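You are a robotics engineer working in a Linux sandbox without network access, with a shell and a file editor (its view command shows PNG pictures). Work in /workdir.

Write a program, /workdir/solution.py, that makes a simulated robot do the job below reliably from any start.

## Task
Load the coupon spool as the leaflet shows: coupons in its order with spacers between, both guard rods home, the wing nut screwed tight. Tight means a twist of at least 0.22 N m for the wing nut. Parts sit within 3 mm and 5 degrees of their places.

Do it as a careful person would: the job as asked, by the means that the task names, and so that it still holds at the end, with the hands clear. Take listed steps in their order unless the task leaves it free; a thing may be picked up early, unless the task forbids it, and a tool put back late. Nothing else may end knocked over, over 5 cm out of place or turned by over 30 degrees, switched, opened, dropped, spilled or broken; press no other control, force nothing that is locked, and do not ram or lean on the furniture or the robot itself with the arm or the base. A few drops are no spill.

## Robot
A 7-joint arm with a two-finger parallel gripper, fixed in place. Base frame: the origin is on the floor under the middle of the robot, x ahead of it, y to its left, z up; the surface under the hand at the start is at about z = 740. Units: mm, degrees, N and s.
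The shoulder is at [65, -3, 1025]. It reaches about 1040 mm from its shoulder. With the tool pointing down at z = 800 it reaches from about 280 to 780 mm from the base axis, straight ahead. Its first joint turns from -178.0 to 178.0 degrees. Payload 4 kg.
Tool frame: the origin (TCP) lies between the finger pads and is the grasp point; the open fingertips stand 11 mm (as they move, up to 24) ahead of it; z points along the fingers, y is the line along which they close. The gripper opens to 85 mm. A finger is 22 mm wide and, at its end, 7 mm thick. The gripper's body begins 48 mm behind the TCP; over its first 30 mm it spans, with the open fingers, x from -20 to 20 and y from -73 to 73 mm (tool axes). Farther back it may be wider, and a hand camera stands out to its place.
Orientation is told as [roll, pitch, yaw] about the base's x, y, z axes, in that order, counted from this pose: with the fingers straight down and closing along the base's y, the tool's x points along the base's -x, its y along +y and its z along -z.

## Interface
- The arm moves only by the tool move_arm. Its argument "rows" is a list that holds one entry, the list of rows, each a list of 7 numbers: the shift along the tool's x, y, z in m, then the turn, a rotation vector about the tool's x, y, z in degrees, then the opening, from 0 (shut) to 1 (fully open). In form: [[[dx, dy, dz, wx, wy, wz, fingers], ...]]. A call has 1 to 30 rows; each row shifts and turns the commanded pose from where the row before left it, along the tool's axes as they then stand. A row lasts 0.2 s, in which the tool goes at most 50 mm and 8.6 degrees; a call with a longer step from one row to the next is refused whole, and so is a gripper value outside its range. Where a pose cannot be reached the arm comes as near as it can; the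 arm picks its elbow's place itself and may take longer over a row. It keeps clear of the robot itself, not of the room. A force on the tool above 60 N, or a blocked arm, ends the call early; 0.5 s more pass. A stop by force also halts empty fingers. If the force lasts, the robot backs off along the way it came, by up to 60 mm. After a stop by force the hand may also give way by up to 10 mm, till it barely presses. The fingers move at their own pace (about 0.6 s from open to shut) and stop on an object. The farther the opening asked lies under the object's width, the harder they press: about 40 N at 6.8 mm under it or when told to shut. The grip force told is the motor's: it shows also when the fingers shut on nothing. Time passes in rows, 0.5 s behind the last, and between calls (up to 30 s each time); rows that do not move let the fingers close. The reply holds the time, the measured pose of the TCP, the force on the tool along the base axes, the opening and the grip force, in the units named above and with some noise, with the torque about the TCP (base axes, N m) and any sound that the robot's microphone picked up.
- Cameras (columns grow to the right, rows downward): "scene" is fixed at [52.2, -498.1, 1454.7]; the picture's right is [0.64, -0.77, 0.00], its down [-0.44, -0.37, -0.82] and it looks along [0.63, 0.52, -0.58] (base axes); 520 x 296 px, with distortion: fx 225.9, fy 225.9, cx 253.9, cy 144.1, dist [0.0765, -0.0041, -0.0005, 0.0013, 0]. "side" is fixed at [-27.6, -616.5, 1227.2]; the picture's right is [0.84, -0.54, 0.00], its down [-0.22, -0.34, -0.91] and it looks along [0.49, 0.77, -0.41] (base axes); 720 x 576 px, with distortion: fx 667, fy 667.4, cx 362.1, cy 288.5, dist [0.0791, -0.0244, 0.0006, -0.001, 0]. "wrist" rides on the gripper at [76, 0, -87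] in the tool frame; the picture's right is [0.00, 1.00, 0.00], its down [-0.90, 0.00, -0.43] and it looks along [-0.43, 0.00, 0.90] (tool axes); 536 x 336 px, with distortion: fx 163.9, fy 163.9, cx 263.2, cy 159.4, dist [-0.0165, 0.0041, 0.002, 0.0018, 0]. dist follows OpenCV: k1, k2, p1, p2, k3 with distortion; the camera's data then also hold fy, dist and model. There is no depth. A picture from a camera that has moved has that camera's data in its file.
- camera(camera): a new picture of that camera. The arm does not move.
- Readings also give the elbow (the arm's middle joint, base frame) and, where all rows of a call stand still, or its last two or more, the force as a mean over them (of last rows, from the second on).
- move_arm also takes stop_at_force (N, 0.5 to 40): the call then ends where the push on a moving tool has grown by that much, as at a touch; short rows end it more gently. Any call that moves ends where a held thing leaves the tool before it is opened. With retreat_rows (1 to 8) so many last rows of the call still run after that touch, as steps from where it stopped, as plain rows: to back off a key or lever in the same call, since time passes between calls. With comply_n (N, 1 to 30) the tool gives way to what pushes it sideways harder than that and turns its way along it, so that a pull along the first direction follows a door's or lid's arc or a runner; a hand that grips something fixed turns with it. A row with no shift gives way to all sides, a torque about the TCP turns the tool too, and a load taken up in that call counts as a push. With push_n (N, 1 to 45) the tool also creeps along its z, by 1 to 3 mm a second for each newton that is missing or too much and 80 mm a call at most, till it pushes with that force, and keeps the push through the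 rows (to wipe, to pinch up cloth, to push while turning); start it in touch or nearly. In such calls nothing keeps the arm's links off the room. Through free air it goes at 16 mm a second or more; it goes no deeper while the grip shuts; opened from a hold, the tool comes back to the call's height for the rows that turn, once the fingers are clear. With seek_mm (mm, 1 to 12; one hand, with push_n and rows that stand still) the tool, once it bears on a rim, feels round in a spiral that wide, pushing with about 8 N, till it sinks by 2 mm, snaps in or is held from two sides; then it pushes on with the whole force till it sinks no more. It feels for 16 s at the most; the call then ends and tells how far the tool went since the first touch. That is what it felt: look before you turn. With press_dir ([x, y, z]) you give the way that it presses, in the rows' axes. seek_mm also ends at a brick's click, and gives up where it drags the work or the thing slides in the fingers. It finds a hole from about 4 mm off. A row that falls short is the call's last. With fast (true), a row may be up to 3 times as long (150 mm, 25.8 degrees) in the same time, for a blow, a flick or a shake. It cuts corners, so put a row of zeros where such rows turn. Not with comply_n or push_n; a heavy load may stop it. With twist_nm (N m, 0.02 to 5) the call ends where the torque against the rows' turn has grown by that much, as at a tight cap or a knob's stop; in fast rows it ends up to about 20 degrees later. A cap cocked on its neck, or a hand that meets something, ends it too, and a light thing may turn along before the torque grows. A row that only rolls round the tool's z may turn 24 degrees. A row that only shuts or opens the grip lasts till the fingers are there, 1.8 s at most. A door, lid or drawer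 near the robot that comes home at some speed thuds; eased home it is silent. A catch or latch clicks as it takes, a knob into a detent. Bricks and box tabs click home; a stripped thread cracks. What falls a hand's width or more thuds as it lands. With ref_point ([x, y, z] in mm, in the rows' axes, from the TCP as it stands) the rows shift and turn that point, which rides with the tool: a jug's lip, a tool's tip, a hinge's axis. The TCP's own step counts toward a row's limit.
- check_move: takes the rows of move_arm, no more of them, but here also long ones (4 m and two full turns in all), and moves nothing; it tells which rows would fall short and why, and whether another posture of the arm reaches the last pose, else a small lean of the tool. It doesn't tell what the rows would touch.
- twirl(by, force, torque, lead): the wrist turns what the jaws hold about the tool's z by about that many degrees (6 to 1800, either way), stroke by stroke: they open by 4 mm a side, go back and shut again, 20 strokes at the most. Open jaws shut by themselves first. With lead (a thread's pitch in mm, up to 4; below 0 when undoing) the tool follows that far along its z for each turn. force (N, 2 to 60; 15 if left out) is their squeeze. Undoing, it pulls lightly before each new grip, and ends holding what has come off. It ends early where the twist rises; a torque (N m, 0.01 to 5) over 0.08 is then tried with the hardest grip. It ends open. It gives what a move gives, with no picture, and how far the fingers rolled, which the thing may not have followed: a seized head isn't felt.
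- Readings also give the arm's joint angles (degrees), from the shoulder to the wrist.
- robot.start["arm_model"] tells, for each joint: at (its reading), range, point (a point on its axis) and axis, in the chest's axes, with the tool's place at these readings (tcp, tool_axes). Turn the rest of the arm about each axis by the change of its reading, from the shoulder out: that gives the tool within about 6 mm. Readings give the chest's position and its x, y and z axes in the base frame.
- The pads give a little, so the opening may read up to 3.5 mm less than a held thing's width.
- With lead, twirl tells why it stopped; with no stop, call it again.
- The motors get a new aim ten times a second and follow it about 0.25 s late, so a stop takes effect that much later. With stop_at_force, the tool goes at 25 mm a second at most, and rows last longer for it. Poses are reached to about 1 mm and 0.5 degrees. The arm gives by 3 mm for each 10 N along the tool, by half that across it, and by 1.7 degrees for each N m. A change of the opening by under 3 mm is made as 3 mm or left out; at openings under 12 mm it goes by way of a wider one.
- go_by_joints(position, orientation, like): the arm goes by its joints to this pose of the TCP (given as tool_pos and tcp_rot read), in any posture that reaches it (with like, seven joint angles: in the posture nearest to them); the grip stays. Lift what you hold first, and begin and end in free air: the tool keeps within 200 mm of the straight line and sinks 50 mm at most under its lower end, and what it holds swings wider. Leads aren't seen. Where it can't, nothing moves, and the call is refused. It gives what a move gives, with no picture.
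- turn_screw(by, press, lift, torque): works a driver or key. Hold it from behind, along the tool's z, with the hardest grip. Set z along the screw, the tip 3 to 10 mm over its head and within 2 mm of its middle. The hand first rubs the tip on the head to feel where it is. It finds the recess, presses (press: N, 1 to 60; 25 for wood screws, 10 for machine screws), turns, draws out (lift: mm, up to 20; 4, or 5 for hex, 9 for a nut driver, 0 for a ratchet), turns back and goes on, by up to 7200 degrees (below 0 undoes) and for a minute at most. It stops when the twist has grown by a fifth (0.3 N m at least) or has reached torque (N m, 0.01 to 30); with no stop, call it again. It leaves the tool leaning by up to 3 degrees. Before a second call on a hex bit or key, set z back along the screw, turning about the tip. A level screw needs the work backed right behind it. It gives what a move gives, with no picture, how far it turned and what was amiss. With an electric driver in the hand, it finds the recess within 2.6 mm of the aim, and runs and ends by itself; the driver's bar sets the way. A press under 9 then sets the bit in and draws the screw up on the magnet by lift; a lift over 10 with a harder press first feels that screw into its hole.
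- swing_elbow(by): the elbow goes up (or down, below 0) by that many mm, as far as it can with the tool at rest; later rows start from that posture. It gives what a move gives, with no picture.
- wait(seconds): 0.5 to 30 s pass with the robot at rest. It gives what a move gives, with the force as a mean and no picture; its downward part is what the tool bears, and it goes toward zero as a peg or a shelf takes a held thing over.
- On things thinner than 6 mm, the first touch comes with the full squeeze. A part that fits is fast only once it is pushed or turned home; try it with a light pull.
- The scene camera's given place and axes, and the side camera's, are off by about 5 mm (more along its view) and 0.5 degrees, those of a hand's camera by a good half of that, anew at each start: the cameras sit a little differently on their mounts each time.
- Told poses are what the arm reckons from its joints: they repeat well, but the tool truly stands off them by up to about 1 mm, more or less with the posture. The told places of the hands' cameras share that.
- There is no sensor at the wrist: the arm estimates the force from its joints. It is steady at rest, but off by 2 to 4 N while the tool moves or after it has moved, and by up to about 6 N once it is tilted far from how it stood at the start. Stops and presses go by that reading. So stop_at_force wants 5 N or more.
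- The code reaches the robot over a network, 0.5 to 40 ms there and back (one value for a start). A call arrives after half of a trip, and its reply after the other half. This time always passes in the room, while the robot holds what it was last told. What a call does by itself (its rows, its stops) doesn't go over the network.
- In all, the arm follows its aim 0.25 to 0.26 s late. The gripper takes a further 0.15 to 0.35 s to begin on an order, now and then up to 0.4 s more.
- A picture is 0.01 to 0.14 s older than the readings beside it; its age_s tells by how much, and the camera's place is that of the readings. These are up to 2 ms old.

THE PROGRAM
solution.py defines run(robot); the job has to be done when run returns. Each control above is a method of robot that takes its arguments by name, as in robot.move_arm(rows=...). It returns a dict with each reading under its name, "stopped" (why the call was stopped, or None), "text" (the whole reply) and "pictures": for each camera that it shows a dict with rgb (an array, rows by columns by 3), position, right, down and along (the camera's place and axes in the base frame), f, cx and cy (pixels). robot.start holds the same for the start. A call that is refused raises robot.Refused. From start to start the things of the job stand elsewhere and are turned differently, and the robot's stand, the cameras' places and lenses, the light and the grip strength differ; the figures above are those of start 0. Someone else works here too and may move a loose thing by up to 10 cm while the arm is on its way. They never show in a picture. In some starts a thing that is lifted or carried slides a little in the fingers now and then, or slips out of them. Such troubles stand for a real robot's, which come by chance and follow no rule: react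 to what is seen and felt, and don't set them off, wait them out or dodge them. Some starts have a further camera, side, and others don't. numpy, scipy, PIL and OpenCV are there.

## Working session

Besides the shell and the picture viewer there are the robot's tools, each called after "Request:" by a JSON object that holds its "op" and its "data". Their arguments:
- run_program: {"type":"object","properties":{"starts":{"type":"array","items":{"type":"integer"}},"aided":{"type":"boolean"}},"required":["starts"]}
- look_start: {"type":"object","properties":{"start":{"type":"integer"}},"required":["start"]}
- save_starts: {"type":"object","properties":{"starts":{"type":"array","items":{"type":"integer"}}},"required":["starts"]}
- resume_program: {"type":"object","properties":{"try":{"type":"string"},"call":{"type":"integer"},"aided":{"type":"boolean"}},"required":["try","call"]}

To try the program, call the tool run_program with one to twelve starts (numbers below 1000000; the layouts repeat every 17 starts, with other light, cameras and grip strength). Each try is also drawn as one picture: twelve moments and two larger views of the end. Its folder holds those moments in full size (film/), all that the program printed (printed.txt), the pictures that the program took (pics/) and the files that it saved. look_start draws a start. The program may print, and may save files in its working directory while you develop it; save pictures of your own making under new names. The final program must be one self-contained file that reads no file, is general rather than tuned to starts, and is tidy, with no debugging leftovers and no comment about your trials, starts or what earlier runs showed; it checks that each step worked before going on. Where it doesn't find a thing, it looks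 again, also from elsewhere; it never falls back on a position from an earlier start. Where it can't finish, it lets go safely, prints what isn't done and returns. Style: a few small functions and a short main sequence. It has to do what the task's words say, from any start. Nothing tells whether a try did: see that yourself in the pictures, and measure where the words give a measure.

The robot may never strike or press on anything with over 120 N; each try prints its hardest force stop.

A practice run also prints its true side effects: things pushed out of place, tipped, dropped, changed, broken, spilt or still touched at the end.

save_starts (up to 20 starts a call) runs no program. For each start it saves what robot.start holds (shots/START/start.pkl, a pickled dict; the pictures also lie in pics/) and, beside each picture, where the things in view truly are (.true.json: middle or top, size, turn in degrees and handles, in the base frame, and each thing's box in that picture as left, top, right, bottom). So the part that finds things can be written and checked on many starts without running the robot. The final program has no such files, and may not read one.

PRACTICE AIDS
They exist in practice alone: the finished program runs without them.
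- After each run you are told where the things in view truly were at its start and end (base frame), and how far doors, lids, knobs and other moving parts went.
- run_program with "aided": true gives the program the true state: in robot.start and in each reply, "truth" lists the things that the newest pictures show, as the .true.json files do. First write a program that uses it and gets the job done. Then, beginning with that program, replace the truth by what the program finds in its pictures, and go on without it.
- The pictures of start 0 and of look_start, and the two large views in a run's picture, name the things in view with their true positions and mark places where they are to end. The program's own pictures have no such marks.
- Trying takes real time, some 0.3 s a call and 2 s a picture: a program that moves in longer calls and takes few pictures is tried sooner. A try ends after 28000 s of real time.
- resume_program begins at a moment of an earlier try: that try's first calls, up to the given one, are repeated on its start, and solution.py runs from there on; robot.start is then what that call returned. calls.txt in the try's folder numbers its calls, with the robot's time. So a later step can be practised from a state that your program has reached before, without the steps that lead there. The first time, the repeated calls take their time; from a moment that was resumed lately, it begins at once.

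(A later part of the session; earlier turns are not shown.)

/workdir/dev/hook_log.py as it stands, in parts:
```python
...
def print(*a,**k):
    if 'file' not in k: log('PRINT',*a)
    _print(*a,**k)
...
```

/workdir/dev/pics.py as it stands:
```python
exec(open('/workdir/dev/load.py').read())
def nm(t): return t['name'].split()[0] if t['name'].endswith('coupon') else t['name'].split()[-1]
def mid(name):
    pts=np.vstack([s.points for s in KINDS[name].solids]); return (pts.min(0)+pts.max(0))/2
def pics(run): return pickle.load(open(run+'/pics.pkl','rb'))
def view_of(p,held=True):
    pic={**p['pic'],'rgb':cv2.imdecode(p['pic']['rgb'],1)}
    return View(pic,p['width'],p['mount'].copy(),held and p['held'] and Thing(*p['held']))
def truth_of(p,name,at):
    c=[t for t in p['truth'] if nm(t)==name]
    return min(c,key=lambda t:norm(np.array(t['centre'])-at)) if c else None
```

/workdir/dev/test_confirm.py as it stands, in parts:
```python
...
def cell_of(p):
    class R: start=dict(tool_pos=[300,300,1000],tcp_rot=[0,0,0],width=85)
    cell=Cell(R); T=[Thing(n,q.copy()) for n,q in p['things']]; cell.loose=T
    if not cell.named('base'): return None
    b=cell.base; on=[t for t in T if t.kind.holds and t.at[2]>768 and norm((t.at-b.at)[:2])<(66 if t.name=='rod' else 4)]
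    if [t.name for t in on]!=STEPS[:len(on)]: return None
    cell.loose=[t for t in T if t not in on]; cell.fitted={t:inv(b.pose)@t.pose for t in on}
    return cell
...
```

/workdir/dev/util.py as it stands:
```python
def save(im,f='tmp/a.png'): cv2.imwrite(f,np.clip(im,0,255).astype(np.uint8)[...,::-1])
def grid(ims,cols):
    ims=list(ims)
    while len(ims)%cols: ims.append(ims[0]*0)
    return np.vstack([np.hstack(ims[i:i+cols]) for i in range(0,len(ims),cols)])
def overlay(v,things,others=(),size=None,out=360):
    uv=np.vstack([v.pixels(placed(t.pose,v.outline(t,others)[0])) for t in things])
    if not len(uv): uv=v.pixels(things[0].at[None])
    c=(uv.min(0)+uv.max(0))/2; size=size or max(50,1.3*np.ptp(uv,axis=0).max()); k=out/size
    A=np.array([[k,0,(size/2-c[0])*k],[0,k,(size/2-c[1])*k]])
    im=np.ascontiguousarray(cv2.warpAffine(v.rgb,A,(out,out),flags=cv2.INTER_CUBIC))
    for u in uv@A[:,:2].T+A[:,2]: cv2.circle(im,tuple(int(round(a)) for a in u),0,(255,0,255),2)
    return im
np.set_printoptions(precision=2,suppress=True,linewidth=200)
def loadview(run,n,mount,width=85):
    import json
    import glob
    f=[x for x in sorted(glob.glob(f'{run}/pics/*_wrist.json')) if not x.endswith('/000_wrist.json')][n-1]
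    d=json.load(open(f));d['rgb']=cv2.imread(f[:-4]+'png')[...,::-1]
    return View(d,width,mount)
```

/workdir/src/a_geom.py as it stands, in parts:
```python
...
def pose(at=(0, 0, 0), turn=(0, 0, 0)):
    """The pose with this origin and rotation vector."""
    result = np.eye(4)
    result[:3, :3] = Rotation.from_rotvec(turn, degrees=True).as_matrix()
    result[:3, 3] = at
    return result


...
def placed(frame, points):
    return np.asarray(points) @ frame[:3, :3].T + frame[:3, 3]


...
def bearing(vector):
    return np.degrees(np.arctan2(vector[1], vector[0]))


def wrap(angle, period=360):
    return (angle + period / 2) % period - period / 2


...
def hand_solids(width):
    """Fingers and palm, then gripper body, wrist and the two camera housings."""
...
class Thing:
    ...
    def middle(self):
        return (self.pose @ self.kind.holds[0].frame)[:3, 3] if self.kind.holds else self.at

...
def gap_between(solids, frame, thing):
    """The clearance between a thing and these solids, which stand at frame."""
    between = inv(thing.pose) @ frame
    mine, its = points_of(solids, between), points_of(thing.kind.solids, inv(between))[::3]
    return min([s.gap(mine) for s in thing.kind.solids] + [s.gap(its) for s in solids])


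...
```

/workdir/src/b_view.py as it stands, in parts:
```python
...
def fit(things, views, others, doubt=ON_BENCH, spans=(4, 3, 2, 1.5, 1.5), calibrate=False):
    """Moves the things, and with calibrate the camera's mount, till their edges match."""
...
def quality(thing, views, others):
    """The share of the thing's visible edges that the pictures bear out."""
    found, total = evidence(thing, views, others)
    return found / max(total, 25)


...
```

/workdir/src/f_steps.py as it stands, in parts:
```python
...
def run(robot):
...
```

View /workdir/runs/044_start133/film.png

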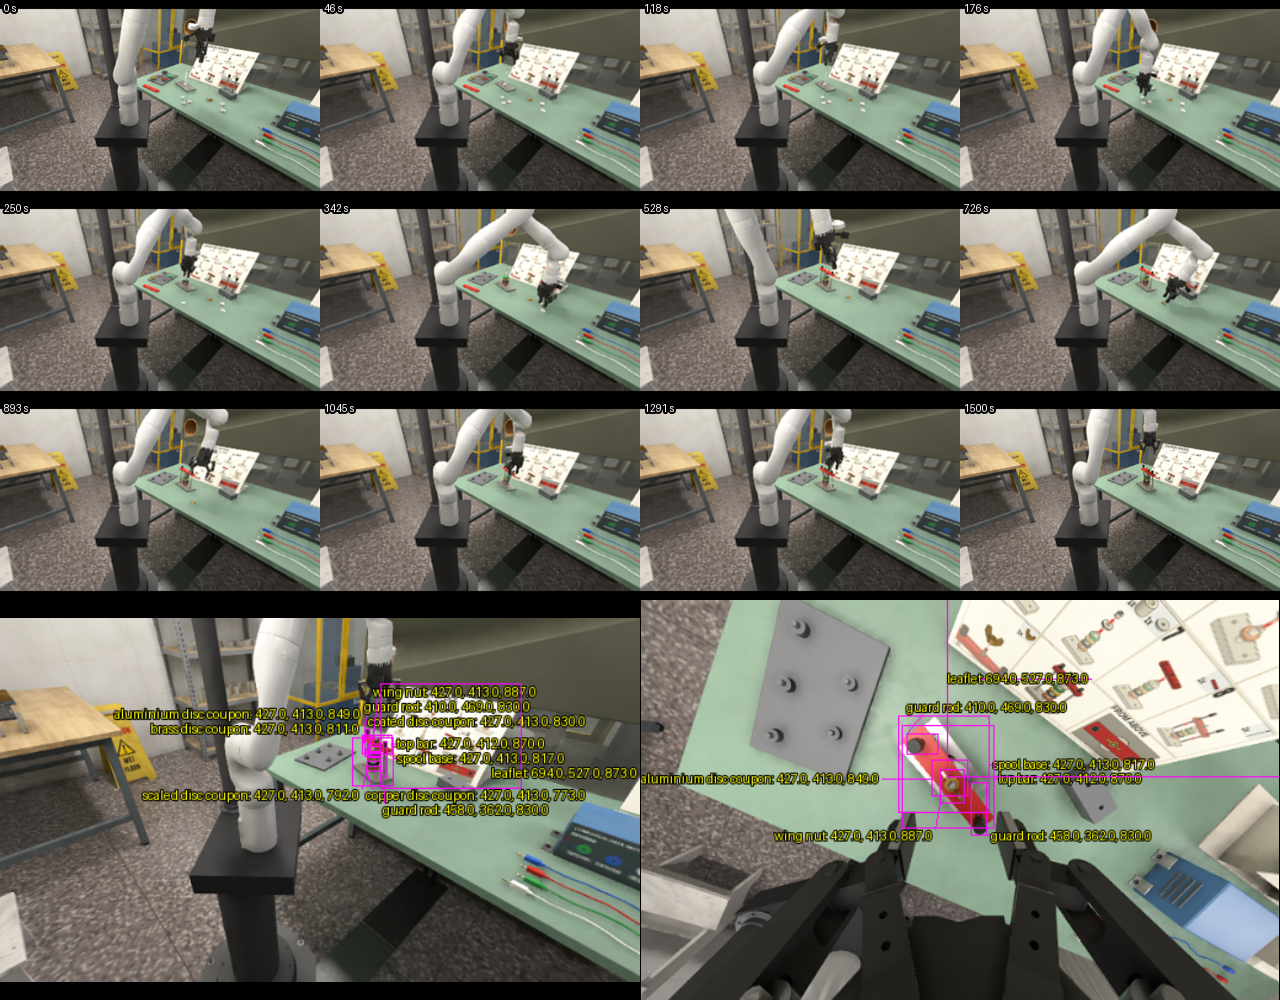

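```bash
cd /workdir && awk -F'[][]' '($2>=318 && $2<=332) || ($2>=358 && $2<=400) || ($2>=578 && $2<=640)' runs/044_start133/log.txt | grep -v swing_elbow | cut -c1-215
```

```text
[318]   q bar 0.71 at [420.51 415.53 865.49] tilt 0.0 yaw -60.7 err [-0.49 -0.47 -0.5 ] true tilt 0 yaw 119.0 
[318]   q base 0.87 at [420.22 414.52 739.99] tilt 0.0 yaw -60.7 err [ 0.22 -0.49  6.74] true tilt 0 yaw 119.0 
[318]   q rod 0.95 at [390.31 467.25 875.49] tilt 0.5 yaw -60.9 err [-0.82 -1.23 -1.5 ] true tilt 0 yaw 154.0 
[318] < confirm True
[318] > fit_part nut False
[318] > pick nut
[318] > plan_grip nut
[318] < plan_grip (44, array([ 0. ,  0. , 17.5]), 180, -24, 16, 0)
[319]     mv 13  [560.0, 242.1, 939.9] [-0.2, -24.0, -85.3] F [-2.0, 0.6, 0.0] T 0.11 w 85.1 0.2 j [36, 48, -2, 58, 21, 88, 54] t 508.3 
[320]   q nut 0.84 at [562.71 218.96 749.5 ] tilt 92.0 yaw -170.0 err [0.75 0.09 0.11] true tilt 90 yaw -173.0 
[320]   q holder 0.71 at [694.97 291.92 740.  ] tilt 0.0 yaw -65.3 err [-0.03 -0.08 -0.  ] true tilt 0 yaw -65.0 
[321]     mv 6  [559.0, 241.1, 797.1] [-0.4, -24.1, -79.8] F [-1.0, 0.8, 0.1] T 0.02 w 59.9 0.2 j [37, 56, 0, 70, 23, 68, 51] t 510.1 
[322]   q nut 0.55 at [562.07 219.64 749.5 ] tilt 91.6 yaw -173.0 err [0.69 0.85 0.19] true tilt 90 yaw -173.0 
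[322]   q nut 0.51 at [560.   219.94 749.5 ] tilt 88.6 yaw -179.4 err [-0.11  1.23  0.77] true tilt 90 yaw -173.0 
[323]     mv 2  [559.2, 242.4, 793.9] [0.1, -24.1, -83.1] F [-1.5, 0.5, 0.0] T 0.01 w 59.9 0.0 j [37, 56, 0, 69, 22, 69, 49] t 511.4 
[324]     mv 7 {'stop_at_force': 7} [559.1, 242.3, 765.9] [0.0, -24.1, -83.1] F [-0.7, 1.2, 0.5] T 0.1 w 59.9 0.2 j [37, 59, 0, 69, 22, 66, 48] t 513.3 
[325]     mv 1  [559.2, 242.3, 766.1] [0.1, -24.1, -83.1] F [-0.7, 1.3, 0.6] T 0.08 w 43.9 17.9 j [37, 59, 0, 69, 22, 66, 48] t 514.6 
[326]     mv 7  [559.6, 242.0, 810.8] [0.1, -24.1, -83.1] F [-1.4, 1.8, -2.1] T -0.02 w 35.3 0.1 j [37, 55, 0, 68, 22, 71, 50] t 516.3 STOP stopped in row 7: the held thing left the tool; the commanded pose is now t
[326] PRINT Trouble with the nut: the part slipped out of the fingers
[326] > survey 1
[327]     mv 26  [71.1, 305.5, 1060.0] [-0.1, 20.1, -92.1] F [0.5, 1.8, -0.2] T -0.05 w 85.1 0.1 j [61, -15, -19, 119, -9, 56, 12] t 522.1 
[330]     mv 10  [264.9, 227.1, 1060.1] [0.0, 20.2, -132.0] F [-0.6, 0.9, 0.3] T -0.05 w 85.1 0.0 j [42, -14, -4, 119, -2, 55, 3] t 525.4 
[332]     mv 10  [363.1, 42.3, 1059.8] [-0.2, 19.8, -172.1] F [0.6, 1.8, 0.5] T -0.2 w 85.1 0.0 j [25, -15, 13, 120, 6, 55, -6] t 528.0 
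[358]   q bar 0.79 at [420.66 415.87 865.5 ] tilt 0.0 yaw -60.6 err [-0.34 -0.13 -0.49] true tilt 0 yaw 119.0 
[358]   q base 0.86 at [420.13 414.84 740.  ] tilt 0.0 yaw -60.7 err [ 0.13 -0.16  6.75] true tilt 0 yaw 119.0 
[358]   q nut 0.28 at [421.42 416.52 883.  ] tilt 0.0 yaw -68.7 err [-137.58  159.52  146.3 ] true tilt 119 yaw -173.0 
[359]     mv 16  [420.2, 414.9, 939.9] [-0.1, -0.1, -40.9] F [-0.6, 1.4, -0.5] T -0.07 w 85.1 0.1 j [31, 42, -34, 72, 23, 73, 74] t 577.3 
[361]   q bar 0.94 at [420.3 416.5 865.5] tilt 0.0 yaw -60.6 err [-0.7   0.5  -0.49] true tilt 0 yaw 119.0 
[361]   q base 0.91 at [420.87 415.43 740.  ] tilt 0.0 yaw -60.6 err [0.87 0.43 6.75] true tilt 0 yaw 119.0 
[361]   q nut 0.26 at [423.11 416.58 883.  ] tilt 0.0 yaw -37.8 err [-135.89  159.58  146.3 ] true tilt 119 yaw -173.0 
[361] < confirm False
[361] > pick nut
[361] > plan_grip nut
[361] < plan_grip (44, array([ 0. ,  0. , 17.5]), 180, -24, 16, 0)
[362]     mv 11  [557.2, 269.0, 939.5] [-0.1, -23.9, -84.6] F [-0.2, 1.2, -0.2] T 0.0 w 85.1 0.1 j [42, 50, 8, 54, 14, 89, 57] t 582.4 
[363]   q nut 0.94 at [559.65 245.8  752.5 ] tilt 118.8 yaw -174.4 err [-0.43 -1.35 -0.95] true tilt 119 yaw -173.0 
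[363]   q holder 0.71 at [695.22 291.09 740.  ] tilt 0.0 yaw -65.2 err [ 0.22 -0.91 -0.  ] true tilt 0 yaw -65.0 
[364]     mv 6  [557.4, 268.3, 797.6] [-0.1, -23.9, -84.6] F [-1.6, 0.6, 1.7] T 0.17 w 60.5 0.0 j [42, 58, 7, 64, 15, 72, 52] t 584.3 
[365]   q nut 0.64 at [560.34 244.61 752.5 ] tilt 121.5 yaw -173.1 err [ 0.05 -2.84 -1.41] true tilt 119 yaw -173.0 
[365]   q nut 0.61 at [560.89 244.67 752.5 ] tilt 122.1 yaw -168.7 err [ 0.13 -2.92 -1.51] true tilt 119 yaw -173.0 
[366]     mv 2  [557.4, 267.4, 794.1] [0.0, -23.9, -83.3] F [-1.1, -0.2, 1.7] T 0.04 w 60.5 0.1 j [42, 58, 7, 65, 15, 71, 52] t 585.6 
[367]     mv 7 {'stop_at_force': 7} [557.6, 267.7, 765.6] [0.0, -23.9, -83.3] F [-2.2, 0.8, 0.4] T 0.31 w 60.5 0.0 j [42, 60, 7, 65, 16, 68, 51] t 587.5 
[368]     mv 1  [557.6, 267.6, 765.5] [0.0, -23.9, -83.3] F [-2.1, 0.7, 0.5] T 0.3 w 43.9 18.5 j [42, 60, 7, 65, 16, 68, 51] t 588.8 
[369]     mv 7  [557.4, 267.3, 811.0] [0.0, -23.9, -83.3] F [0.7, 0.9, -1.0] T -0.11 w 43.9 17.9 j [42, 57, 6, 64, 16, 72, 52] t 590.7 
[369] > rearrange
[370]     mv 20  [440.1, 180.0, 818.4] [0.2, 8.1, -150.0] F [-0.4, 1.3, -0.1] T -0.01 w 43.9 17.6 j [33, 30, 11, 118, -14, 25, 19] t 596.6 
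[371]     mv 10 {'stop_at_force': 7} [440.4, 180.0, 773.9] [0.2, 8.1, -150.0] F [-1.1, 2.3, 0.0] T 0.01 w 43.9 18.5 j [30, 36, 7, 120, -16, 17, 21] t 599.1 
[371] > let_go
[372]     mv 1  [440.4, 180.0, 774.0] [0.2, 8.1, -150.0] F [-1.1, 2.2, 0.3] T 0.01 w 56.0 0.0 j [30, 36, 7, 120, -16, 17, 21] t 600.2 
[373]     mv 4  [440.2, 179.8, 804.4] [0.2, 8.1, -150.0] F [-1.0, 2.6, 0.3] T -0.07 w 56.0 0.2 j [32, 32, 10, 119, -15, 22, 20] t 601.5 
[373] < rearrange Thing(name='nut', pose=array([[ -0.51,   0.  ,   0.86, 428.95],
[373] > pick nut
[373] > plan_grip nut
[373] < plan_grip (44, array([ 0. ,  0. , 17.5]), 180, -24, 16, 0)
[374]     mv 11  [448.4, 185.2, 939.8] [0.2, -23.9, -149.1] F [0.9, 0.4, -1.0] T 0.12 w 84.1 0.1 j [36, 40, 17, 75, -6, 90, 12] t 604.4 
[375]   q nut 0.56 at [438.5  179.12 750.69] tilt 91.5 yaw 117.7 err [1.5  1.38 2.4 ] true tilt 119 yaw 120.0 
[375]   q nut 0.80 at [438.22 178.46 752.5 ] tilt 117.4 yaw 118.5 err [ 0.01  0.29 -0.7 ] true tilt 119 yaw 120.0 
[375]   q base 1.00 at [420.29 415.25 740.  ] tilt 0.0 yaw -60.8 err [0.28 0.25 6.75] true tilt 0 yaw 119.0 
[375] > plan_grip nut
[375] < plan_grip (44, array([ 0. ,  0. , 17.5]), 180, -24, 16, 0)
[376]     mv 5  [458.7, 189.3, 939.4] [-0.1, -24.2, -151.2] F [0.8, 0.0, -0.3] T 0.02 w 84.1 0.1 j [35, 42, 17, 72, -7, 92, 10] t 606.4 
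[377]   q nut 0.86 at [438.45 178.03 752.5 ] tilt 115.4 yaw 120.1 err [ 0.26  0.19 -0.34] true tilt 119 yaw 120.0 
[377]   q base 0.99 at [420.26 415.04 740.  ] tilt 0.0 yaw -60.9 err [0.26 0.04 6.75] true tilt 0 yaw 119.0 
[378]     mv 6  [458.9, 189.5, 797.4] [0.2, -24.0, -150.1] F [-0.6, 1.5, -0.8] T 0.01 w 59.9 0.0 j [35, 52, 16, 80, -10, 74, 12] t 608.2 
[379]   q nut 0.58 at [436.22 177.27 752.5 ] tilt 120.9 yaw 117.1 err [-2.26 -1.09 -1.3 ] true tilt 119 yaw 120.0 
[379]   q nut 0.69 at [435.35 176.55 752.5 ] tilt 125.7 yaw 120.8 err [-3.72 -1.82 -2.1 ] true tilt 119 yaw 120.0 
[380]     mv 2  [454.8, 188.1, 793.7] [0.2, -24.0, -149.3] F [-0.4, 2.0, 0.0] T 0.13 w 59.9 0.0 j [35, 52, 16, 81, -9, 72, 12] t 609.4 
[381]     mv 7 {'stop_at_force': 7} [455.2, 188.4, 766.0] [0.2, -24.0, -149.3] F [0.2, 2.3, 0.0] T 0.08 w 59.9 0.2 j [35, 54, 15, 81, -10, 70, 13] t 611.3 
[382]     mv 1  [455.2, 188.4, 766.1] [0.2, -23.9, -149.3] F [0.2, 2.3, 0.2] T 0.08 w 43.9 18.1 j [35, 54, 15, 81, -10, 69, 12] t 612.6 
[383]     mv 7  [454.8, 188.2, 811.0] [0.2, -24.0, -149.3] F [0.4, 1.4, -0.7] T 0.05 w 43.9 17.7 j [35, 50, 15, 80, -8, 74, 12] t 614.5 
[383] > rearrange
[384]     mv 15  [439.3, 179.8, 819.9] [-0.2, 7.9, -149.9] F [-0.7, 1.9, -0.2] T 0.13 w 43.9 18.4 j [32, 30, 10, 118, -14, 26, 19] t 619.4 
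[385]     mv 10 {'stop_at_force': 7} [440.5, 180.5, 775.1] [-0.2, 7.8, -149.8] F [-0.4, 2.0, -0.3] T 0.04 w 43.9 18.1 j [29, 36, 7, 119, -16, 18, 21] t 621.9 
[385] > let_go
[386]     mv 1  [440.5, 180.5, 775.1] [-0.2, 7.8, -149.8] F [-0.4, 2.0, 0.1] T 0.04 w 56.3 0.0 j [29, 36, 7, 119, -16, 18, 21] t 623.0 
[387]     mv 4  [440.0, 180.0, 805.2] [-0.2, 7.8, -149.8] F [0.6, 2.3, -0.6] T -0.15 w 56.0 0.1 j [32, 32, 11, 118, -17, 23, 22] t 624.4 
[387] < rearrange Thing(name='nut', pose=array([[ -0.5 ,   0.05,   0.87, 429.22],
[387] > pick nut
[387] > plan_grip nut
[387] < plan_grip (44, array([ 0. ,  0. , 17.5]), 180, -24, 16, 0)
[388]     mv 10  [449.0, 185.2, 940.1] [0.1, -24.1, -150.2] F [0.0, 0.5, 0.7] T -0.02 w 84.1 0.0 j [35, 40, 17, 74, -7, 91, 11] t 627.0 
[389]   q nut 0.58 at [439.56 180.63 751.4 ] tilt 97.5 yaw 117.1 err [0.53 0.73 1.92] true tilt 119 yaw 120.0 
[389]   q nut 0.78 at [439.55 179.43 752.5 ] tilt 119.1 yaw 120.3 err [-0.92 -0.61 -1.  ] true tilt 119 yaw 120.0 
[389]   q base 1.00 at [420.36 415.08 740.  ] tilt 0.0 yaw -60.9 err [0.36 0.08 6.75] true tilt 0 yaw 119.0 
[389] > plan_grip nut
[389] < plan_grip (44, array([ 0. ,  0. , 17.5]), 180, -24, 16, 0)
[390]     mv 5  [459.1, 190.5, 939.6] [0.1, -24.1, -149.7] F [-0.2, 2.6, 0.1] T 0.1 w 84.4 0.1 j [35, 42, 16, 72, -7, 92, 11] t 629.0 
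[391]   q nut 0.75 at [440.38 179.12 752.5 ] tilt 118.8 yaw 121.9 err [-0.19 -0.67 -0.94] true tilt 119 yaw 120.0 
[391]   q base 0.98 at [420.53 415.01 740.  ] tilt 0.0 yaw -61.0 err [0.53 0.01 6.75] true tilt 0 yaw 119.0 
[392]     mv 6  [459.8, 191.4, 797.4] [-0.1, -23.8, -148.3] F [-0.3, 0.0, 0.8] T -0.13 w 60.5 0.0 j [35, 52, 15, 80, -9, 74, 13] t 630.8 
[393]   q nut 0.65 at [437.61 178.42 752.5 ] tilt 123.1 yaw 117.6 err [-3.09 -2.04 -1.68] true tilt 119 yaw 120.0 
[393]   q nut 0.69 at [437.27 178.21 752.5 ] tilt 124.7 yaw 116.8 err [-3.56 -2.37 -1.93] true tilt 119 yaw 120.0 
[394]     mv 2  [458.0, 189.1, 793.7] [-0.1, -23.8, -152.3] F [-0.6, 0.3, 0.8] T 0.06 w 60.5 0.0 j [34, 52, 16, 80, -10, 73, 11] t 632.0 
[395]     mv 7 {'stop_at_force': 7} [457.7, 189.5, 765.4] [-0.1, -23.9, -152.3] F [0.4, 0.4, 0.5] T 0.09 w 59.9 0.1 j [34, 55, 15, 81, -11, 70, 11] t 633.9 
[396]     mv 1  [459.3, 189.2, 767.5] [-0.2, -23.7, -152.3] F [0.8, -0.5, 4.1] T 0.01 w 34.4 2.8 j [34, 55, 15, 80, -11, 70, 11] t 635.0 
[397]     mv 1  [459.1, 189.2, 767.5] [-0.2, -23.9, -152.3] F [-0.4, 0.2, 0.0] T -0.03 w 60.5 0.0 j [34, 55, 15, 80, -11, 70, 11] t 636.5 
[397] PRINT Trouble with the nut: the nut was not gripped squarely
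[397] > survey 2
[398]     mv 19  [108.5, 302.4, 1060.5] [0.1, 19.9, -98.8] F [-0.7, 0.8, -0.8] T 0.01 w 85.1 0.1 j [73, -14, -6, 119, -3, 55, 4] t 640.9 
[400]     mv 10  [291.4, 200.6, 1060.0] [0.0, 19.9, -139.3] F [0.4, 2.0, 0.2] T -0.01 w 85.1 0.1 j [55, -15, 10, 120, 5, 55, -6] t 643.4 
[578]     mv 18  [421.7, 415.1, 939.9] [0.0, 0.2, -133.9] F [-0.8, 0.2, -0.5] T -0.01 w 85.1 0.0 j [59, 38, 19, 74, -12, 70, 6] t 944.7 
[581]     mv 18  [421.3, 415.0, 940.8] [-0.3, -0.1, 116.1] F [-0.4, 1.6, 0.4] T 0.04 w 85.1 0.1 j [73, 42, 47, 75, -31, 75, -90] t 949.7 
[583] found nut[433, 179, 753]L 
[583] > fit_part nut True
[583] > confirm nut 0.42
[584]     mv 19  [421.1, 414.9, 940.4] [0.2, 0.1, -131.1] F [-0.3, 1.7, -1.0] T -0.06 w 85.1 0.1 j [44, 38, -9, 73, 6, 70, -4] t 957.7 
[585]   q bar 0.79 at [420.49 415.75 865.5 ] tilt 0.0 yaw -60.6 err [-0.51 -0.25 -0.49] true tilt 0 yaw 119.0 
[585]   q base 0.86 at [419.98 414.83 740.  ] tilt 0.0 yaw -60.8 err [-0.02 -0.17  6.75] true tilt 0 yaw 119.0 
[585]   q nut 0.26 at [421.44 417.01 883.  ] tilt 0.0 yaw -67.3 err [-15.56 229.01 146.3 ] true tilt 119 yaw 154.0 
[586]     mv 16  [420.4, 414.9, 940.4] [-0.2, 0.0, -41.1] F [-0.5, 1.6, -0.2] T 0.02 w 85.1 0.1 j [33, 41, -31, 72, 21, 72, 75] t 962.1 
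[588]   q bar 0.95 at [420.48 416.23 865.5 ] tilt 0.0 yaw -60.6 err [-0.52  0.23 -0.49] true tilt 0 yaw 119.0 
[588]   q base 0.91 at [420.9 415.2 740. ] tilt 0.0 yaw -60.7 err [0.9  0.2  6.75] true tilt 0 yaw 119.0 
[588]   q nut 0.24 at [423.64 416.34 883.  ] tilt 0.0 yaw -37.9 err [-13.36 228.34 146.3 ] true tilt 119 yaw 154.0 
[588] < confirm False
[588] > pick nut
[588] > plan_grip nut
[588] < plan_grip (44, array([ 0. ,  0. , 17.5]), 180, -40, 16, 0)
[589]     mv 21  [445.3, 203.1, 940.9] [0.0, -40.2, -118.3] F [-1.3, -0.2, -1.4] T -0.04 w 85.1 0.0 j [48, 51, 22, 63, 4, 103, 33] t 969.5 
[591]   q nut 0.96 at [431.87 177.28 752.5 ] tilt 121.5 yaw 155.1 err [-0.88 -2.07 -1.4 ] true tilt 119 yaw 154.0 
[592]     mv 6  [444.3, 201.0, 796.4] [-0.3, -40.1, -115.2] F [0.0, -1.4, 0.2] T 0.03 w 60.5 0.0 j [43, 60, 9, 70, 10, 86, 24] t 972.5 
[593]   q nut 0.60 at [431.53 175.06 752.5 ] tilt 123.6 yaw 158.8 err [-1.92 -4.22 -1.75] true tilt 119 yaw 154.0 
[593]   q nut 0.59 at [429.88 176.27 752.5 ] tilt 122.1 yaw 149.2 err [-2.15 -3.55 -1.51] true tilt 119 yaw 154.0 
[594]     mv 2  [443.9, 196.7, 793.4] [-1.0, -39.4, -112.3] F [3.3, -7.5, -0.9] T -0.76 w 60.5 0.0 j [43, 59, 8, 72, 11, 84, 26] t 973.7 
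[595]     mv 7 {'stop_at_force': 7} [440.4, 201.6, 764.7] [0.8, -40.0, -110.6] F [-0.3, -0.2, 0.9] T -0.07 w 60.5 0.1 j [45, 62, 8, 74, 13, 80, 25] t 975.6 
[596]     mv 1  [440.3, 201.6, 765.0] [0.8, -40.0, -110.6] F [-0.6, -0.2, 0.8] T -0.1 w 44.5 17.9 j [45, 62, 8, 74, 13, 80, 25] t 976.8 
[597]     mv 7  [440.1, 201.4, 810.1] [0.9, -40.2, -110.3] F [-1.4, 0.2, -0.8] T 0.0 w 44.5 17.7 j [45, 57, 8, 74, 13, 84, 26] t 978.8 
[597] > rearrange
[598]     mv 30  [559.4, 53.6, 963.2] [0.3, 26.5, -89.4] F [-0.3, 2.1, 0.3] T -0.03 w 43.9 17.7 j [-17, 33, -12, 84, -21, 68, 106] t 986.4 
[599]     mv 11  [558.3, 182.9, 815.0] [0.3, 59.8, -89.3] F [0.4, 0.0, -0.5] T 0.19 w 43.9 17.5 j [-25, 62, -25, 93, -48, 53, 139] t 989.1 
[600]     mv 10 {'stop_at_force': 7} [559.1, 180.7, 771.0] [0.3, 59.8, -89.3] F [1.0, 0.4, 1.0] T 0.22 w 43.9 17.5 j [-25, 67, -25, 91, -47, 51, 142] t 991.6 
[600] > let_go
[601]     mv 1  [559.1, 180.7, 771.0] [0.3, 59.8, -89.3] F [1.0, 0.3, 1.3] T 0.23 w 56.0 0.0 j [-25, 67, -25, 91, -47, 51, 142] t 992.7 
[602]     mv 4  [558.5, 181.5, 801.2] [0.3, 59.8, -89.3] F [1.9, -0.8, 0.5] T 0.32 w 56.0 0.1 j [-25, 64, -26, 92, -47, 52, 139] t 994.0 
[602] < rearrange Thing(name='nut', pose=array([[ -1.  ,  -0.01,   0.  , 560.89],
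[602] > pick nut
[602] > plan_grip nut
[602] < plan_grip (18, array([0., 0., 6.]), 90, 0, 16, 0)
[603]     mv 29  [560.1, 200.9, 945.0] [0.1, -0.1, 179.7] F [0.8, 2.0, -0.3] T 0.01 w 58.9 0.1 j [33, 36, 20, 76, -12, 70, -13] t 1000.6 
[605]   q nut 0.79 at [559.02 195.69 740.  ] tilt 0.0 yaw -175.8 err [ 0.02  0.69 -0.7 ] true tilt 0 yaw -177.0 
[605]   q base 0.97 at [420.28 415.02 740.  ] tilt 0.0 yaw -61.2 err [0.28 0.02 6.75] true tilt 0 yaw 119.0 
[605]   q holder 0.75 at [694.93 292.02 740.  ] tilt 0.0 yaw -65.0 err [-0.07  0.02 -0.  ] true tilt 0 yaw -65.0 
[606]     mv 6  [558.5, 196.5, 799.1] [-0.1, -0.2, -175.5] F [-0.3, 0.2, 0.0] T 0.01 w 34.0 0.1 j [31, 46, 17, 86, -16, 50, -4] t 1003.3 
[607]   q nut 0.84 at [559.81 195.66 740.  ] tilt 0.0 yaw -175.7 err [ 0.81  0.66 -0.7 ] true tilt 0 yaw -177.0 
[608]     mv 2  [558.9, 196.6, 795.2] [-0.1, -0.2, -175.5] F [-0.1, 1.0, 0.1] T 0.14 w 34.0 0.0 j [31, 47, 17, 86, -16, 49, -4] t 1004.3 
[609]     mv 7 {'stop_at_force': 7} [559.0, 196.2, 767.3] [-0.1, -0.2, -175.5] F [-0.6, 0.5, 0.8] T 0.17 w 34.0 0.1 j [30, 49, 16, 87, -17, 46, -4] t 1006.2 
[610]     mv 1  [559.0, 196.2, 767.4] [-0.1, -0.2, -175.5] F [-0.5, 0.5, 0.8] T 0.17 w 17.6 19.9 j [30, 49, 16, 87, -17, 46, -4] t 1007.3 
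[611]     mv 7  [558.9, 196.2, 812.5] [-0.1, -0.2, -175.5] F [-1.2, 0.6, -1.2] T -0.09 w 17.6 20.1 j [31, 45, 17, 86, -15, 52, -5] t 1009.2 
[611] > line_up (0, 0)
[612]     mv 16  [393.1, 458.7, 951.8] [0.1, -0.2, -135.1] F [-0.7, 1.2, -0.2] T -0.07 w 17.6 20.4 j [58, 39, 7, 67, -5, 74, -6] t 1013.2 
[613]   q bar 0.12 at [411.69 407.86 865.5 ] tilt 0.0 yaw -57.8 err [-9.31 -7.14 -0.49] true tilt 0 yaw 58.0 
[613]   q bar 0.79 at [420.39 414.64 865.5 ] tilt 0.0 yaw -122.1 err [-0.61 -0.36 -0.49] true tilt 0 yaw 58.0 
[613]   q base 0.89 at [420.21 415.08 740.  ] tilt 0.0 yaw -60.9 err [0.21 0.08 6.75] true tilt 0 yaw 119.0 
[613]   q nut 0.76 at [393.67 458.31 924.56] tilt 1.2 yaw -136.1 err [ 0.46  0.23 -1.14] true tilt 0 yaw -136.0 HELD
[613]   q nut 0.76 at [393.94 458.55 924.96] tilt 1.4 yaw -136.1 err [ 0.68  0.45 -0.74] true tilt 0 yaw -136.0 HELD
[614]     mv 3  [418.8, 415.8, 943.6] [0.1, -1.1, -134.6] F [-0.4, 0.5, -0.8] T -0.05 w 17.6 20.3 j [54, 38, 9, 72, -6, 72, 0] t 1015.6 
[615]     mv 3  [418.7, 416.1, 929.5] [0.1, -1.2, -134.6] F [0.4, 1.7, 0.3] T 0.11 w 17.6 20.3 j [54, 39, 9, 73, -6, 70, 0] t 1016.7 
[616]   q bar 0.83 at [420.68 414.87 865.5 ] tilt 0.0 yaw -122.1 err [-0.32 -0.13 -0.49] true tilt 0 yaw 58.0 
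[616]   q base 0.86 at [420.2  415.01 740.  ] tilt 0.0 yaw -61.0 err [0.2  0.01 6.75] true tilt 0 yaw 119.0 
[617]     mv 2  [419.3, 415.7, 926.9] [-0.3, -1.4, -135.1] F [-0.1, 0.8, -0.2] T -0.06 w 17.6 20.3 j [53, 39, 8, 73, -6, 70, 0] t 1018.0 
[617] < line_up 285
[617] > lower 285
[618]     mv 5 {'stop_at_force': 8} [420.4, 415.5, 910.7] [-0.2, -1.3, -135.1] F [3.5, 2.7, 0.3] T -0.06 w 17.6 20.3 j [53, 40, 8, 74, -6, 68, 0] t 1019.5 
[618] < lower True
[618] > let_go
[619]     mv 1  [419.2, 415.4, 910.5] [-0.2, -1.3, -135.1] F [0.7, 2.2, 0.7] T -0.08 w 29.5 0.2 j [53, 40, 8, 74, -6, 67, 0] t 1020.6 
[620]     mv 4  [419.2, 415.7, 941.1] [-0.2, -1.3, -135.1] F [-0.7, 1.0, -0.3] T -0.07 w 29.5 0.0 j [53, 38, 8, 72, -6, 72, 0] t 1021.9 
[620] > confirm nut
[621]     mv 5  [419.1, 415.2, 940.0] [-0.1, 0.0, -130.9] F [-0.3, 2.0, 0.2] T -0.2 w 85.1 0.1 j [53, 37, 7, 73, -5, 70, 4] t 1024.2 
[622]   q bar 0.80 at [420.82 414.71 865.5 ] tilt 0.0 yaw -122.1 err [-0.18 -0.29 -0.49] true tilt 0 yaw 58.0 
[622]   q base 0.75 at [420.11 414.95 740.  ] tilt 0.0 yaw -61.2 err [ 0.11 -0.05  6.75] true tilt 0 yaw 119.0 
[622]   q nut 0.64 at [420.21 414.66 883.  ] tilt 0.0 yaw -136.1 err [ 0.21 -0.34 -0.7 ] true tilt 0 yaw -136.0 
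[622] < confirm True
[622] > tighten nut False
[623]     mv 5  [419.0, 415.2, 940.0] [-0.1, 0.0, -130.9] F [-0.3, 2.0, 0.1] T -0.2 w 85.1 0.0 j [53, 37, 7, 73, -5, 70, 4] t 1026.5 
[624]   q bar 0.83 at [420.82 414.73 865.5 ] tilt 0.0 yaw -122.1 err [-0.18 -0.27 -0.49] true tilt 0 yaw 58.0 
[624]   q base 0.83 at [420.18 414.9  740.  ] tilt 0.0 yaw -61.0 err [ 0.18 -0.1   6.75] true tilt 0 yaw 119.0 
[624]   q nut 0.62 at [420.2  414.59 883.  ] tilt 0.0 yaw -136.2 err [ 0.2  -0.41 -0.7 ] true tilt 0 yaw -136.0 
[625]     mv 6  [416.2, 411.7, 939.4] [-1.0, 11.5, -135.9] F [-1.0, 0.8, -0.2] T -0.09 w 54.0 0.0 j [54, 29, 8, 89, -6, 50, 0] t 1028.8 
[626]     mv 7 {'stop_at_force': 7} [416.6, 411.8, 909.4] [-1.0, 11.5, -135.9] F [0.4, 1.5, 1.4] T 0.06 w 54.0 0.1 j [54, 31, 8, 92, -6, 46, 0] t 1030.7 
[627]   q bar 0.85 at [420.97 414.47 865.5 ] tilt 0.0 yaw -122.0 err [-0.03 -0.53 -0.49] true tilt 0 yaw 58.0 
[627]   q base 0.90 at [420.59 414.88 740.  ] tilt 0.0 yaw -61.1 err [ 0.59 -0.12  6.75] true tilt 0 yaw 119.0 
[627]   q nut 0.68 at [420.68 414.64 883.  ] tilt 0.0 yaw -136.0 err [ 0.68 -0.36 -0.7 ] true tilt 0 yaw -136.0 
[627] > turn_bar 2.5
[628]     mv 7  [388.1, 363.1, 919.6] [-0.2, -0.1, -121.9] F [-0.2, 2.1, -0.6] T 0.11 w 54.0 0.0 j [51, 31, 6, 89, -4, 60, 14] t 1033.2 
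[629]     mv 7 {'stop_at_force': 7} [388.5, 363.4, 890.2] [-0.2, -0.1, -121.9] F [-1.7, 1.0, 1.5] T 0.17 w 54.0 0.1 j [51, 33, 5, 91, -4, 56, 14] t 1035.1 
[630]     mv 30  [437.6, 359.2, 890.3] [-0.5, -0.3, -79.1] F [-9.0, 0.8, 2.7] T -0.17 w 56.0 4.1 j [40, 37, -6, 83, 4, 60, 54] t 1041.6 
[631]     mv 12  [458.6, 367.3, 889.3] [-0.5, 0.0, -58.7] F [-5.3, -2.1, 0.7] T 0.0 w 55.6 3.8 j [36, 40, -12, 78, 8, 62, 73] t 1044.5 
[632]     mv 3  [451.5, 362.1, 888.6] [-0.5, 0.0, -58.7] F [-4.8, -1.3, -2.6] T 0.0 w 55.3 2.7 j [36, 39, -12, 81, 8, 61, 72] t 1045.7 
[633]     mv 15  [418.6, 412.3, 940.3] [-1.0, 11.8, -135.8] F [0.0, 1.0, 0.1] T 0.07 w 54.0 0.0 j [53, 29, 6, 89, -4, 50, -1] t 1049.2 
[634]     mv 8 {'stop_at_force': 7} [418.5, 412.6, 909.8] [-1.0, 11.8, -135.8] F [-0.7, 1.2, 0.5] T 0.02 w 54.0 0.0 j [53, 31, 6, 92, -5, 45, -1] t 1051.3 
[635]   q bar 0.47 at [419.09 411.01 865.5 ] tilt 0.0 yaw -48.1 err [ 0.09 -1.99 -2.49] true tilt 13 yaw 133.0 
[635]   q bar 0.40 at [419.19 411.06 865.5 ] tilt 0.0 yaw -48.2 err [ 0.19 -1.94 -2.49] true tilt 13 yaw 133.0 
[635]   q base 0.88 at [419.52 412.83 740.  ] tilt 0.0 yaw -59.1 err [-0.48 -0.17  6.75] true tilt 0 yaw 121.0 
[635]   q nut 0.76 at [419.93 412.95 883.  ] tilt 0.0 yaw -134.6 err [-0.07 -0.05 -0.7 ] true tilt 0 yaw -135.0 
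[636]     mv 3  [417.6, 410.7, 910.4] [-0.6, 11.5, -134.7] F [-0.1, 1.6, 0.4] T -0.07 w 54.0 0.0 j [52, 31, 6, 92, -4, 46, 0] t 1054.0 
[637]     mv 1  [417.3, 411.0, 910.5] [-0.7, 11.5, -134.7] F [0.0, 1.9, 0.3] T -0.01 w 17.6 19.9 j [52, 31, 6, 92, -4, 46, 0] t 1055.3 
[637] > stroke nut bar
[638]     mv 3  [417.3, 410.8, 910.5] [-3.3, 11.3, -149.8] F [0.3, 1.1, 0.0] T -0.13 w 18.0 20.4 j [55, 31, 10, 92, -7, 46, -13] t 1056.4 
[639]     mv 3  [417.5, 410.5, 910.4] [-6.3, 9.8, -165.0] F [0.0, 2.1, 1.0] T 0.07 w 18.4 20.9 j [59, 32, 15, 92, -11, 46, -24] t 1057.5 
[640]     mv 3  [417.6, 410.3, 910.6] [-8.5, 7.8, 179.8] F [-0.7, -1.1, 1.5] T -0.19 w 18.4 21.5 j [61, 32, 19, 92, -14, 47, -37] t 1058.7 
```

```bash
cd /workdir && cat dev/test_lying.py; cat > dev/t.py <<'E'
src=open('dev/test_confirm.py').read().split('def judge')[0]; exec(src)
P={p['call']:p for p in pics('runs/044_start133')}
c=cell_of(P[591]); print([t.name for t in c.fitted])
def tool(pos,rot):
    f=pose(pos); f[:3,:3]=Rotation.from_euler('xyz',rot,degrees=True).as_matrix()*[-1,1,-1]; return f
for n,pos,rot in ((589,[445.3,203.1,940.9],[0,-40.2,-118.3]),('plan',[445.3,203.1,797],[0,-40.2,-118.3]),('plan',[445.3,203.1,768],[0,-40.2,-118.3]),(592,[444.3,201.0,796.4],[-0.3,-40.1,-115.2]),(594,[443.9,196.7,793.4],[-1.0,-39.4,-112.3]),(595,[440.4,201.6,764.7],[0.8,-40,-110.6])):
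    T=tool(pos,rot); H=hand_solids(60)
    print(n,[(k,t.name,round(gap_between([s],T,t),1)) for k,s in enumerate(H) for t in list(c.fitted)[-3:] if gap_between([s],T,t)<25])
E
python3 dev/t.py; cat dev/load.py
```

```text
import os; os.environ['OMP_NUM_THREADS']=os.environ['OPENBLAS_NUM_THREADS']='1'
exec(open('dev/pics.py').read())
from multiprocessing import Pool
TIPW=eval(sys.argv[1])
def one(run):
    P=pics(run); out=[]
    for p in P:
        if not p['things']: continue
        T=[Thing(*t) for t in p['things']]; v=view_of(p)
        for t in T:
            if t.name=='rod' and not t.upright and norm((t.middle-v.tool[:3,3])[:2])<30 and v.tool[2,3]<960:
                c=Cell.__new__(Cell); c.loose=T; c.fitted={}
                try: measure_part(c,t,[v],7 if v.tool[2,3]>900 else 3); ok=''
                except Trouble: ok='TROUBLE'
                ctr=placed(t.pose,mid('rod')); tr=truth_of(p,'rod',ctr)
                out.append(f"{run[5:]}:{p['call']} z{v.tool[2,3]:.0f} q {quality(t,[v],T):.2f} err {(ctr-tr['centre']).round(1)} tilt {np.degrees(np.arccos(t.pose[2,2])):.1f}/{tr['tilt']} {ok}")
    return '\n'.join(out)
with Pool(2) as p:
    for r in p.imap(one,sys.argv[2:]): print(r,flush=True)
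['copper', 'spacer', 'scaled', 'spacer', 'brass', 'spacer', 'coated', 'spacer', 'aluminium', 'spacer', 'bar', 'rod', 'rod']
589 []
plan [(8, 'bar', np.float64(24.2)), (10, 'bar', np.float64(2.5)), (10, 'rod', np.float64(13.4))]
plan [(8, 'bar', np.float64(18.4)), (8, 'rod', np.float64(17.7)), (10, 'bar', np.float64(2.5)), (10, 'rod', np.float64(13.4))]
592 [(8, 'bar', np.float64(21.5)), (8, 'rod', np.float64(24.7)), (10, 'bar', np.float64(-4.8)), (10, 'rod', np.float64(6.4))]
594 [(8, 'bar', np.float64(22.5)), (10, 'bar', np.float64(-9.4)), (10, 'rod', np.float64(2.1))]
595 [(7, 'bar', np.float64(18.9)), (8, 'bar', np.float64(3.5)), (8, 'rod', np.float64(1.3)), (9, 'rod', np.float64(20.6)), (10, 'bar', np.float64(-8.2)), (10, 'rod', np.float64(-8.3))]
import glob,pickle,json,sys,time
for f in sorted(glob.glob('/workdir/src/*.py'))+['/workdir/dev/util.py']: exec(compile(open(f).read(),f,'exec'))
```

```bash
cd /workdir && ls runs/044_start133/film; python3 - <<'E'
exec(open('dev/pics.py').read())
P={p['call']:p for p in pics('runs/044_start133')}
T=[]
for k in (363,365,377,379,391,393,591,593):
    p=P[k]; v=view_of(p); n=[Thing(*t) for t in p['things'] if t[0]=='nut'][0]; n.pose=n.pose.copy()
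    im=overlay(v,[n],[],out=320); cv2.putText(im,str(k),(3,14),0,.5,(255,255,0),1); T.append(im)
save(grid(T,4))
E
```

```text
00_0s.png
01_46s.png
02_118s.png
03_176s.png
04_250s.png
05_342s.png
06_528s.png
07_726s.png
08_893s.png
09_1045s.png
10_1291s.png
11_1500s.png
```

View /workdir/tmp/a.png

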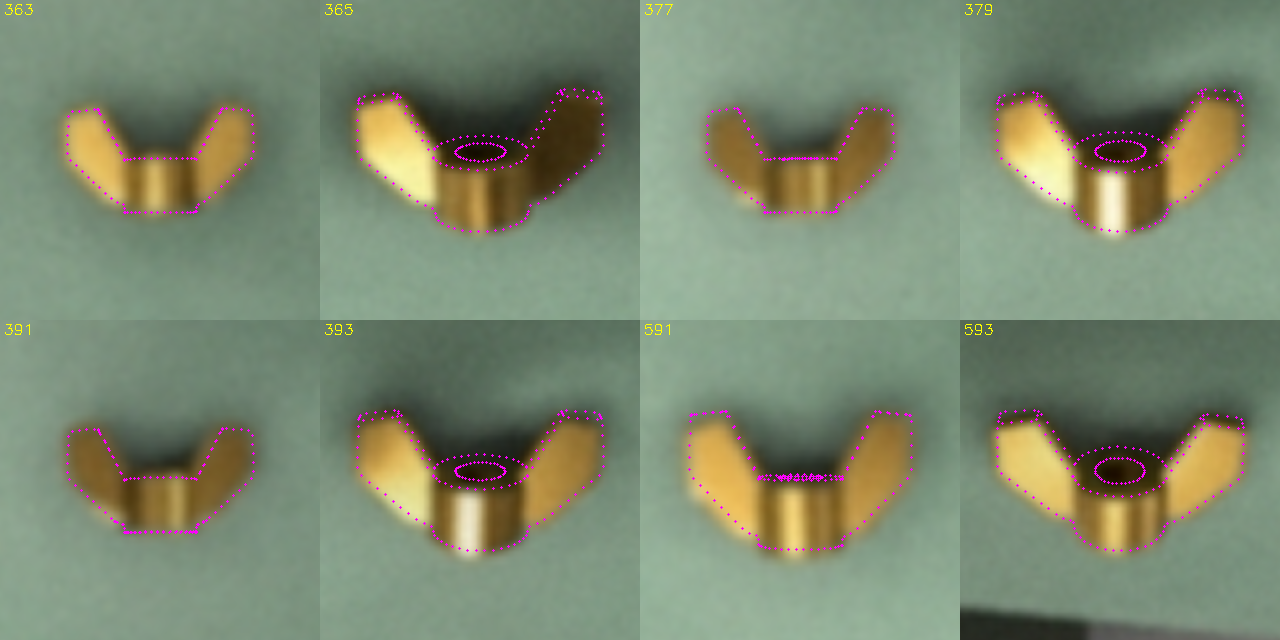

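```bash
cd /workdir && cat > dev/t.py <<'E'
import os; os.environ['OMP_NUM_THREADS']=os.environ['OPENBLAS_NUM_THREADS']='1'
exec(open('dev/pics.py').read())
from multiprocessing import Pool
def one(run):
    try: P=pics(run)
    except Exception: return []
    out=[]
    for a,b in zip(P,P[1:]):
        if not b['things'] or not b['truth'] or b['held']: continue
        T=[Thing(n,q.copy()) for n,q in b['things']]
        for t in T:
            if t.name in('nut','spacer') and not t.upright:
                va,vb=view_of(a),view_of(b)
                if norm((t.middle-vb.tool[:3,3])[:2])<35 and vb.tool[2,3]<820 and norm((t.middle-va.tool[:3,3])[:2])<60:
                    fit([t],[va,vb],T,np.array([8,8,8,10,10,8]),(3,2,2,1.5,1.5,1.5))
                    ctr=placed(t.pose,mid(t.name)); tr=truth_of(b,t.name,ctr)
                    out.append(f"{run[5:]}:{b['call']} {t.name} h {t.middle[2]-740:.1f} q {quality(t,[va],T):.2f} {quality(t,[vb],T):.2f} err {(ctr-tr['centre']).round(1)} tilt {np.degrees(np.arccos(t.pose[2,2])):.1f}/{tr['tilt']} yaw {wrap(bearing(t.pose[:3,0])-tr['yaw'],180):.1f}")
    return out
with Pool(2) as p:
    for r in p.imap(one,sorted(glob.glob('runs/03[3-9]*')+glob.glob('runs/04*'))):
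        for l in r: print(l,flush=True)
E
python3 dev/t.py
```

```text
033_start76:285 nut h 7.6 q 0.83 0.58 err [ 3.   2.8 -1.3] tilt 88.8/90 yaw -2.6
033_start77:320 nut h 10.3 q 0.86 0.71 err [1.  0.3 1.2] tilt 91.5/90 yaw 3.0
033_start82:333 nut h 8.3 q 0.82 0.62 err [ 0.2 -1.3 -0.3] tilt 86.3/90 yaw 2.5
033_start83:389 nut h 8.8 q 0.75 0.59 err [-1.8  1.7 -0.8] tilt 96.1/90 yaw -0.4
036_start100:281 nut h 8.8 q 0.88 0.60 err [0.9 0.1 0. ] tilt 87.6/90 yaw 2.4
036_start93:282 nut h 8.9 q 0.74 0.64 err [ 0.2  0.9 -0.2] tilt 91.2/90 yaw 0.3
036_start99:281 nut h 9.0 q 0.81 0.64 err [ 0.8 -0.3  0.4] tilt 85.8/90 yaw 1.3
038_start110:284 nut h 9.1 q 0.72 0.67 err [1.1 0.5 0.2] tilt 88.4/90 yaw -0.0
038_start111:318 nut h 9.1 q 0.91 0.65 err [-0.  -0.5 -0.1] tilt 91.5/90 yaw 1.0
038_start116:322 nut h 8.5 q 0.87 0.66 err [ 0.5 -1.2 -0.4] tilt 88.3/90 yaw 1.0
038_start117:282 nut h 9.1 q 0.82 0.49 err [ 0.6  0.1 -0.2] tilt 92.5/90 yaw 0.6
040_start127:282 nut h 9.0 q 0.77 0.69 err [-0.4  1.4 -0.1] tilt 91.5/90 yaw 0.1
040_start128:284 nut h 10.1 q 0.79 0.63 err [ 1.  -0.9  0.7] tilt 94.6/90 yaw 3.0
044_start133:322 nut h 8.7 q 0.83 0.56 err [ 0.9 -0.1 -0.2] tilt 88.7/90 yaw 2.5
044_start133:365 nut h 9.9 q 0.92 0.59 err [-0.1 -1.5 -0.7] tilt 120.1/119 yaw -2.3
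044_start133:379 nut h 10.7 q 0.87 0.57 err [0.5 0.1 0.3] tilt 116.7/119 yaw -1.9
044_start133:393 nut h 11.1 q 0.80 0.57 err [0.8 0.3 0.9] tilt 115.5/119 yaw -0.3
044_start133:435 nut h 10.7 q 0.87 0.63 err [ 0.4 -0.8  0.3] tilt 116.2/119 yaw -1.9
044_start133:449 nut h 10.4 q 0.76 0.61 err [-1.1 -0.5 -0.3] tilt 119.7/119 yaw 1.2
044_start133:461 nut h 10.8 q 0.67 0.47 err [0.6 1.5 1.9] tilt 99.8/119 yaw -0.3
044_start133:465 nut h 9.4 q 0.79 0.55 err [-1.4 -1.5 -1.5] tilt 122.4/119 yaw -2.1
044_start133:506 nut h 9.8 q 0.80 0.64 err [-1.2 -1.  -0.9] tilt 120.3/119 yaw -3.6
044_start133:548 nut h 10.1 q 0.82 0.61 err [-0.4 -0.3 -0.6] tilt 119.5/119 yaw -5.5
044_start133:593 nut h 9.5 q 0.96 0.56 err [-0.8 -2.  -1.3] tilt 121.9/119 yaw 0.3
```

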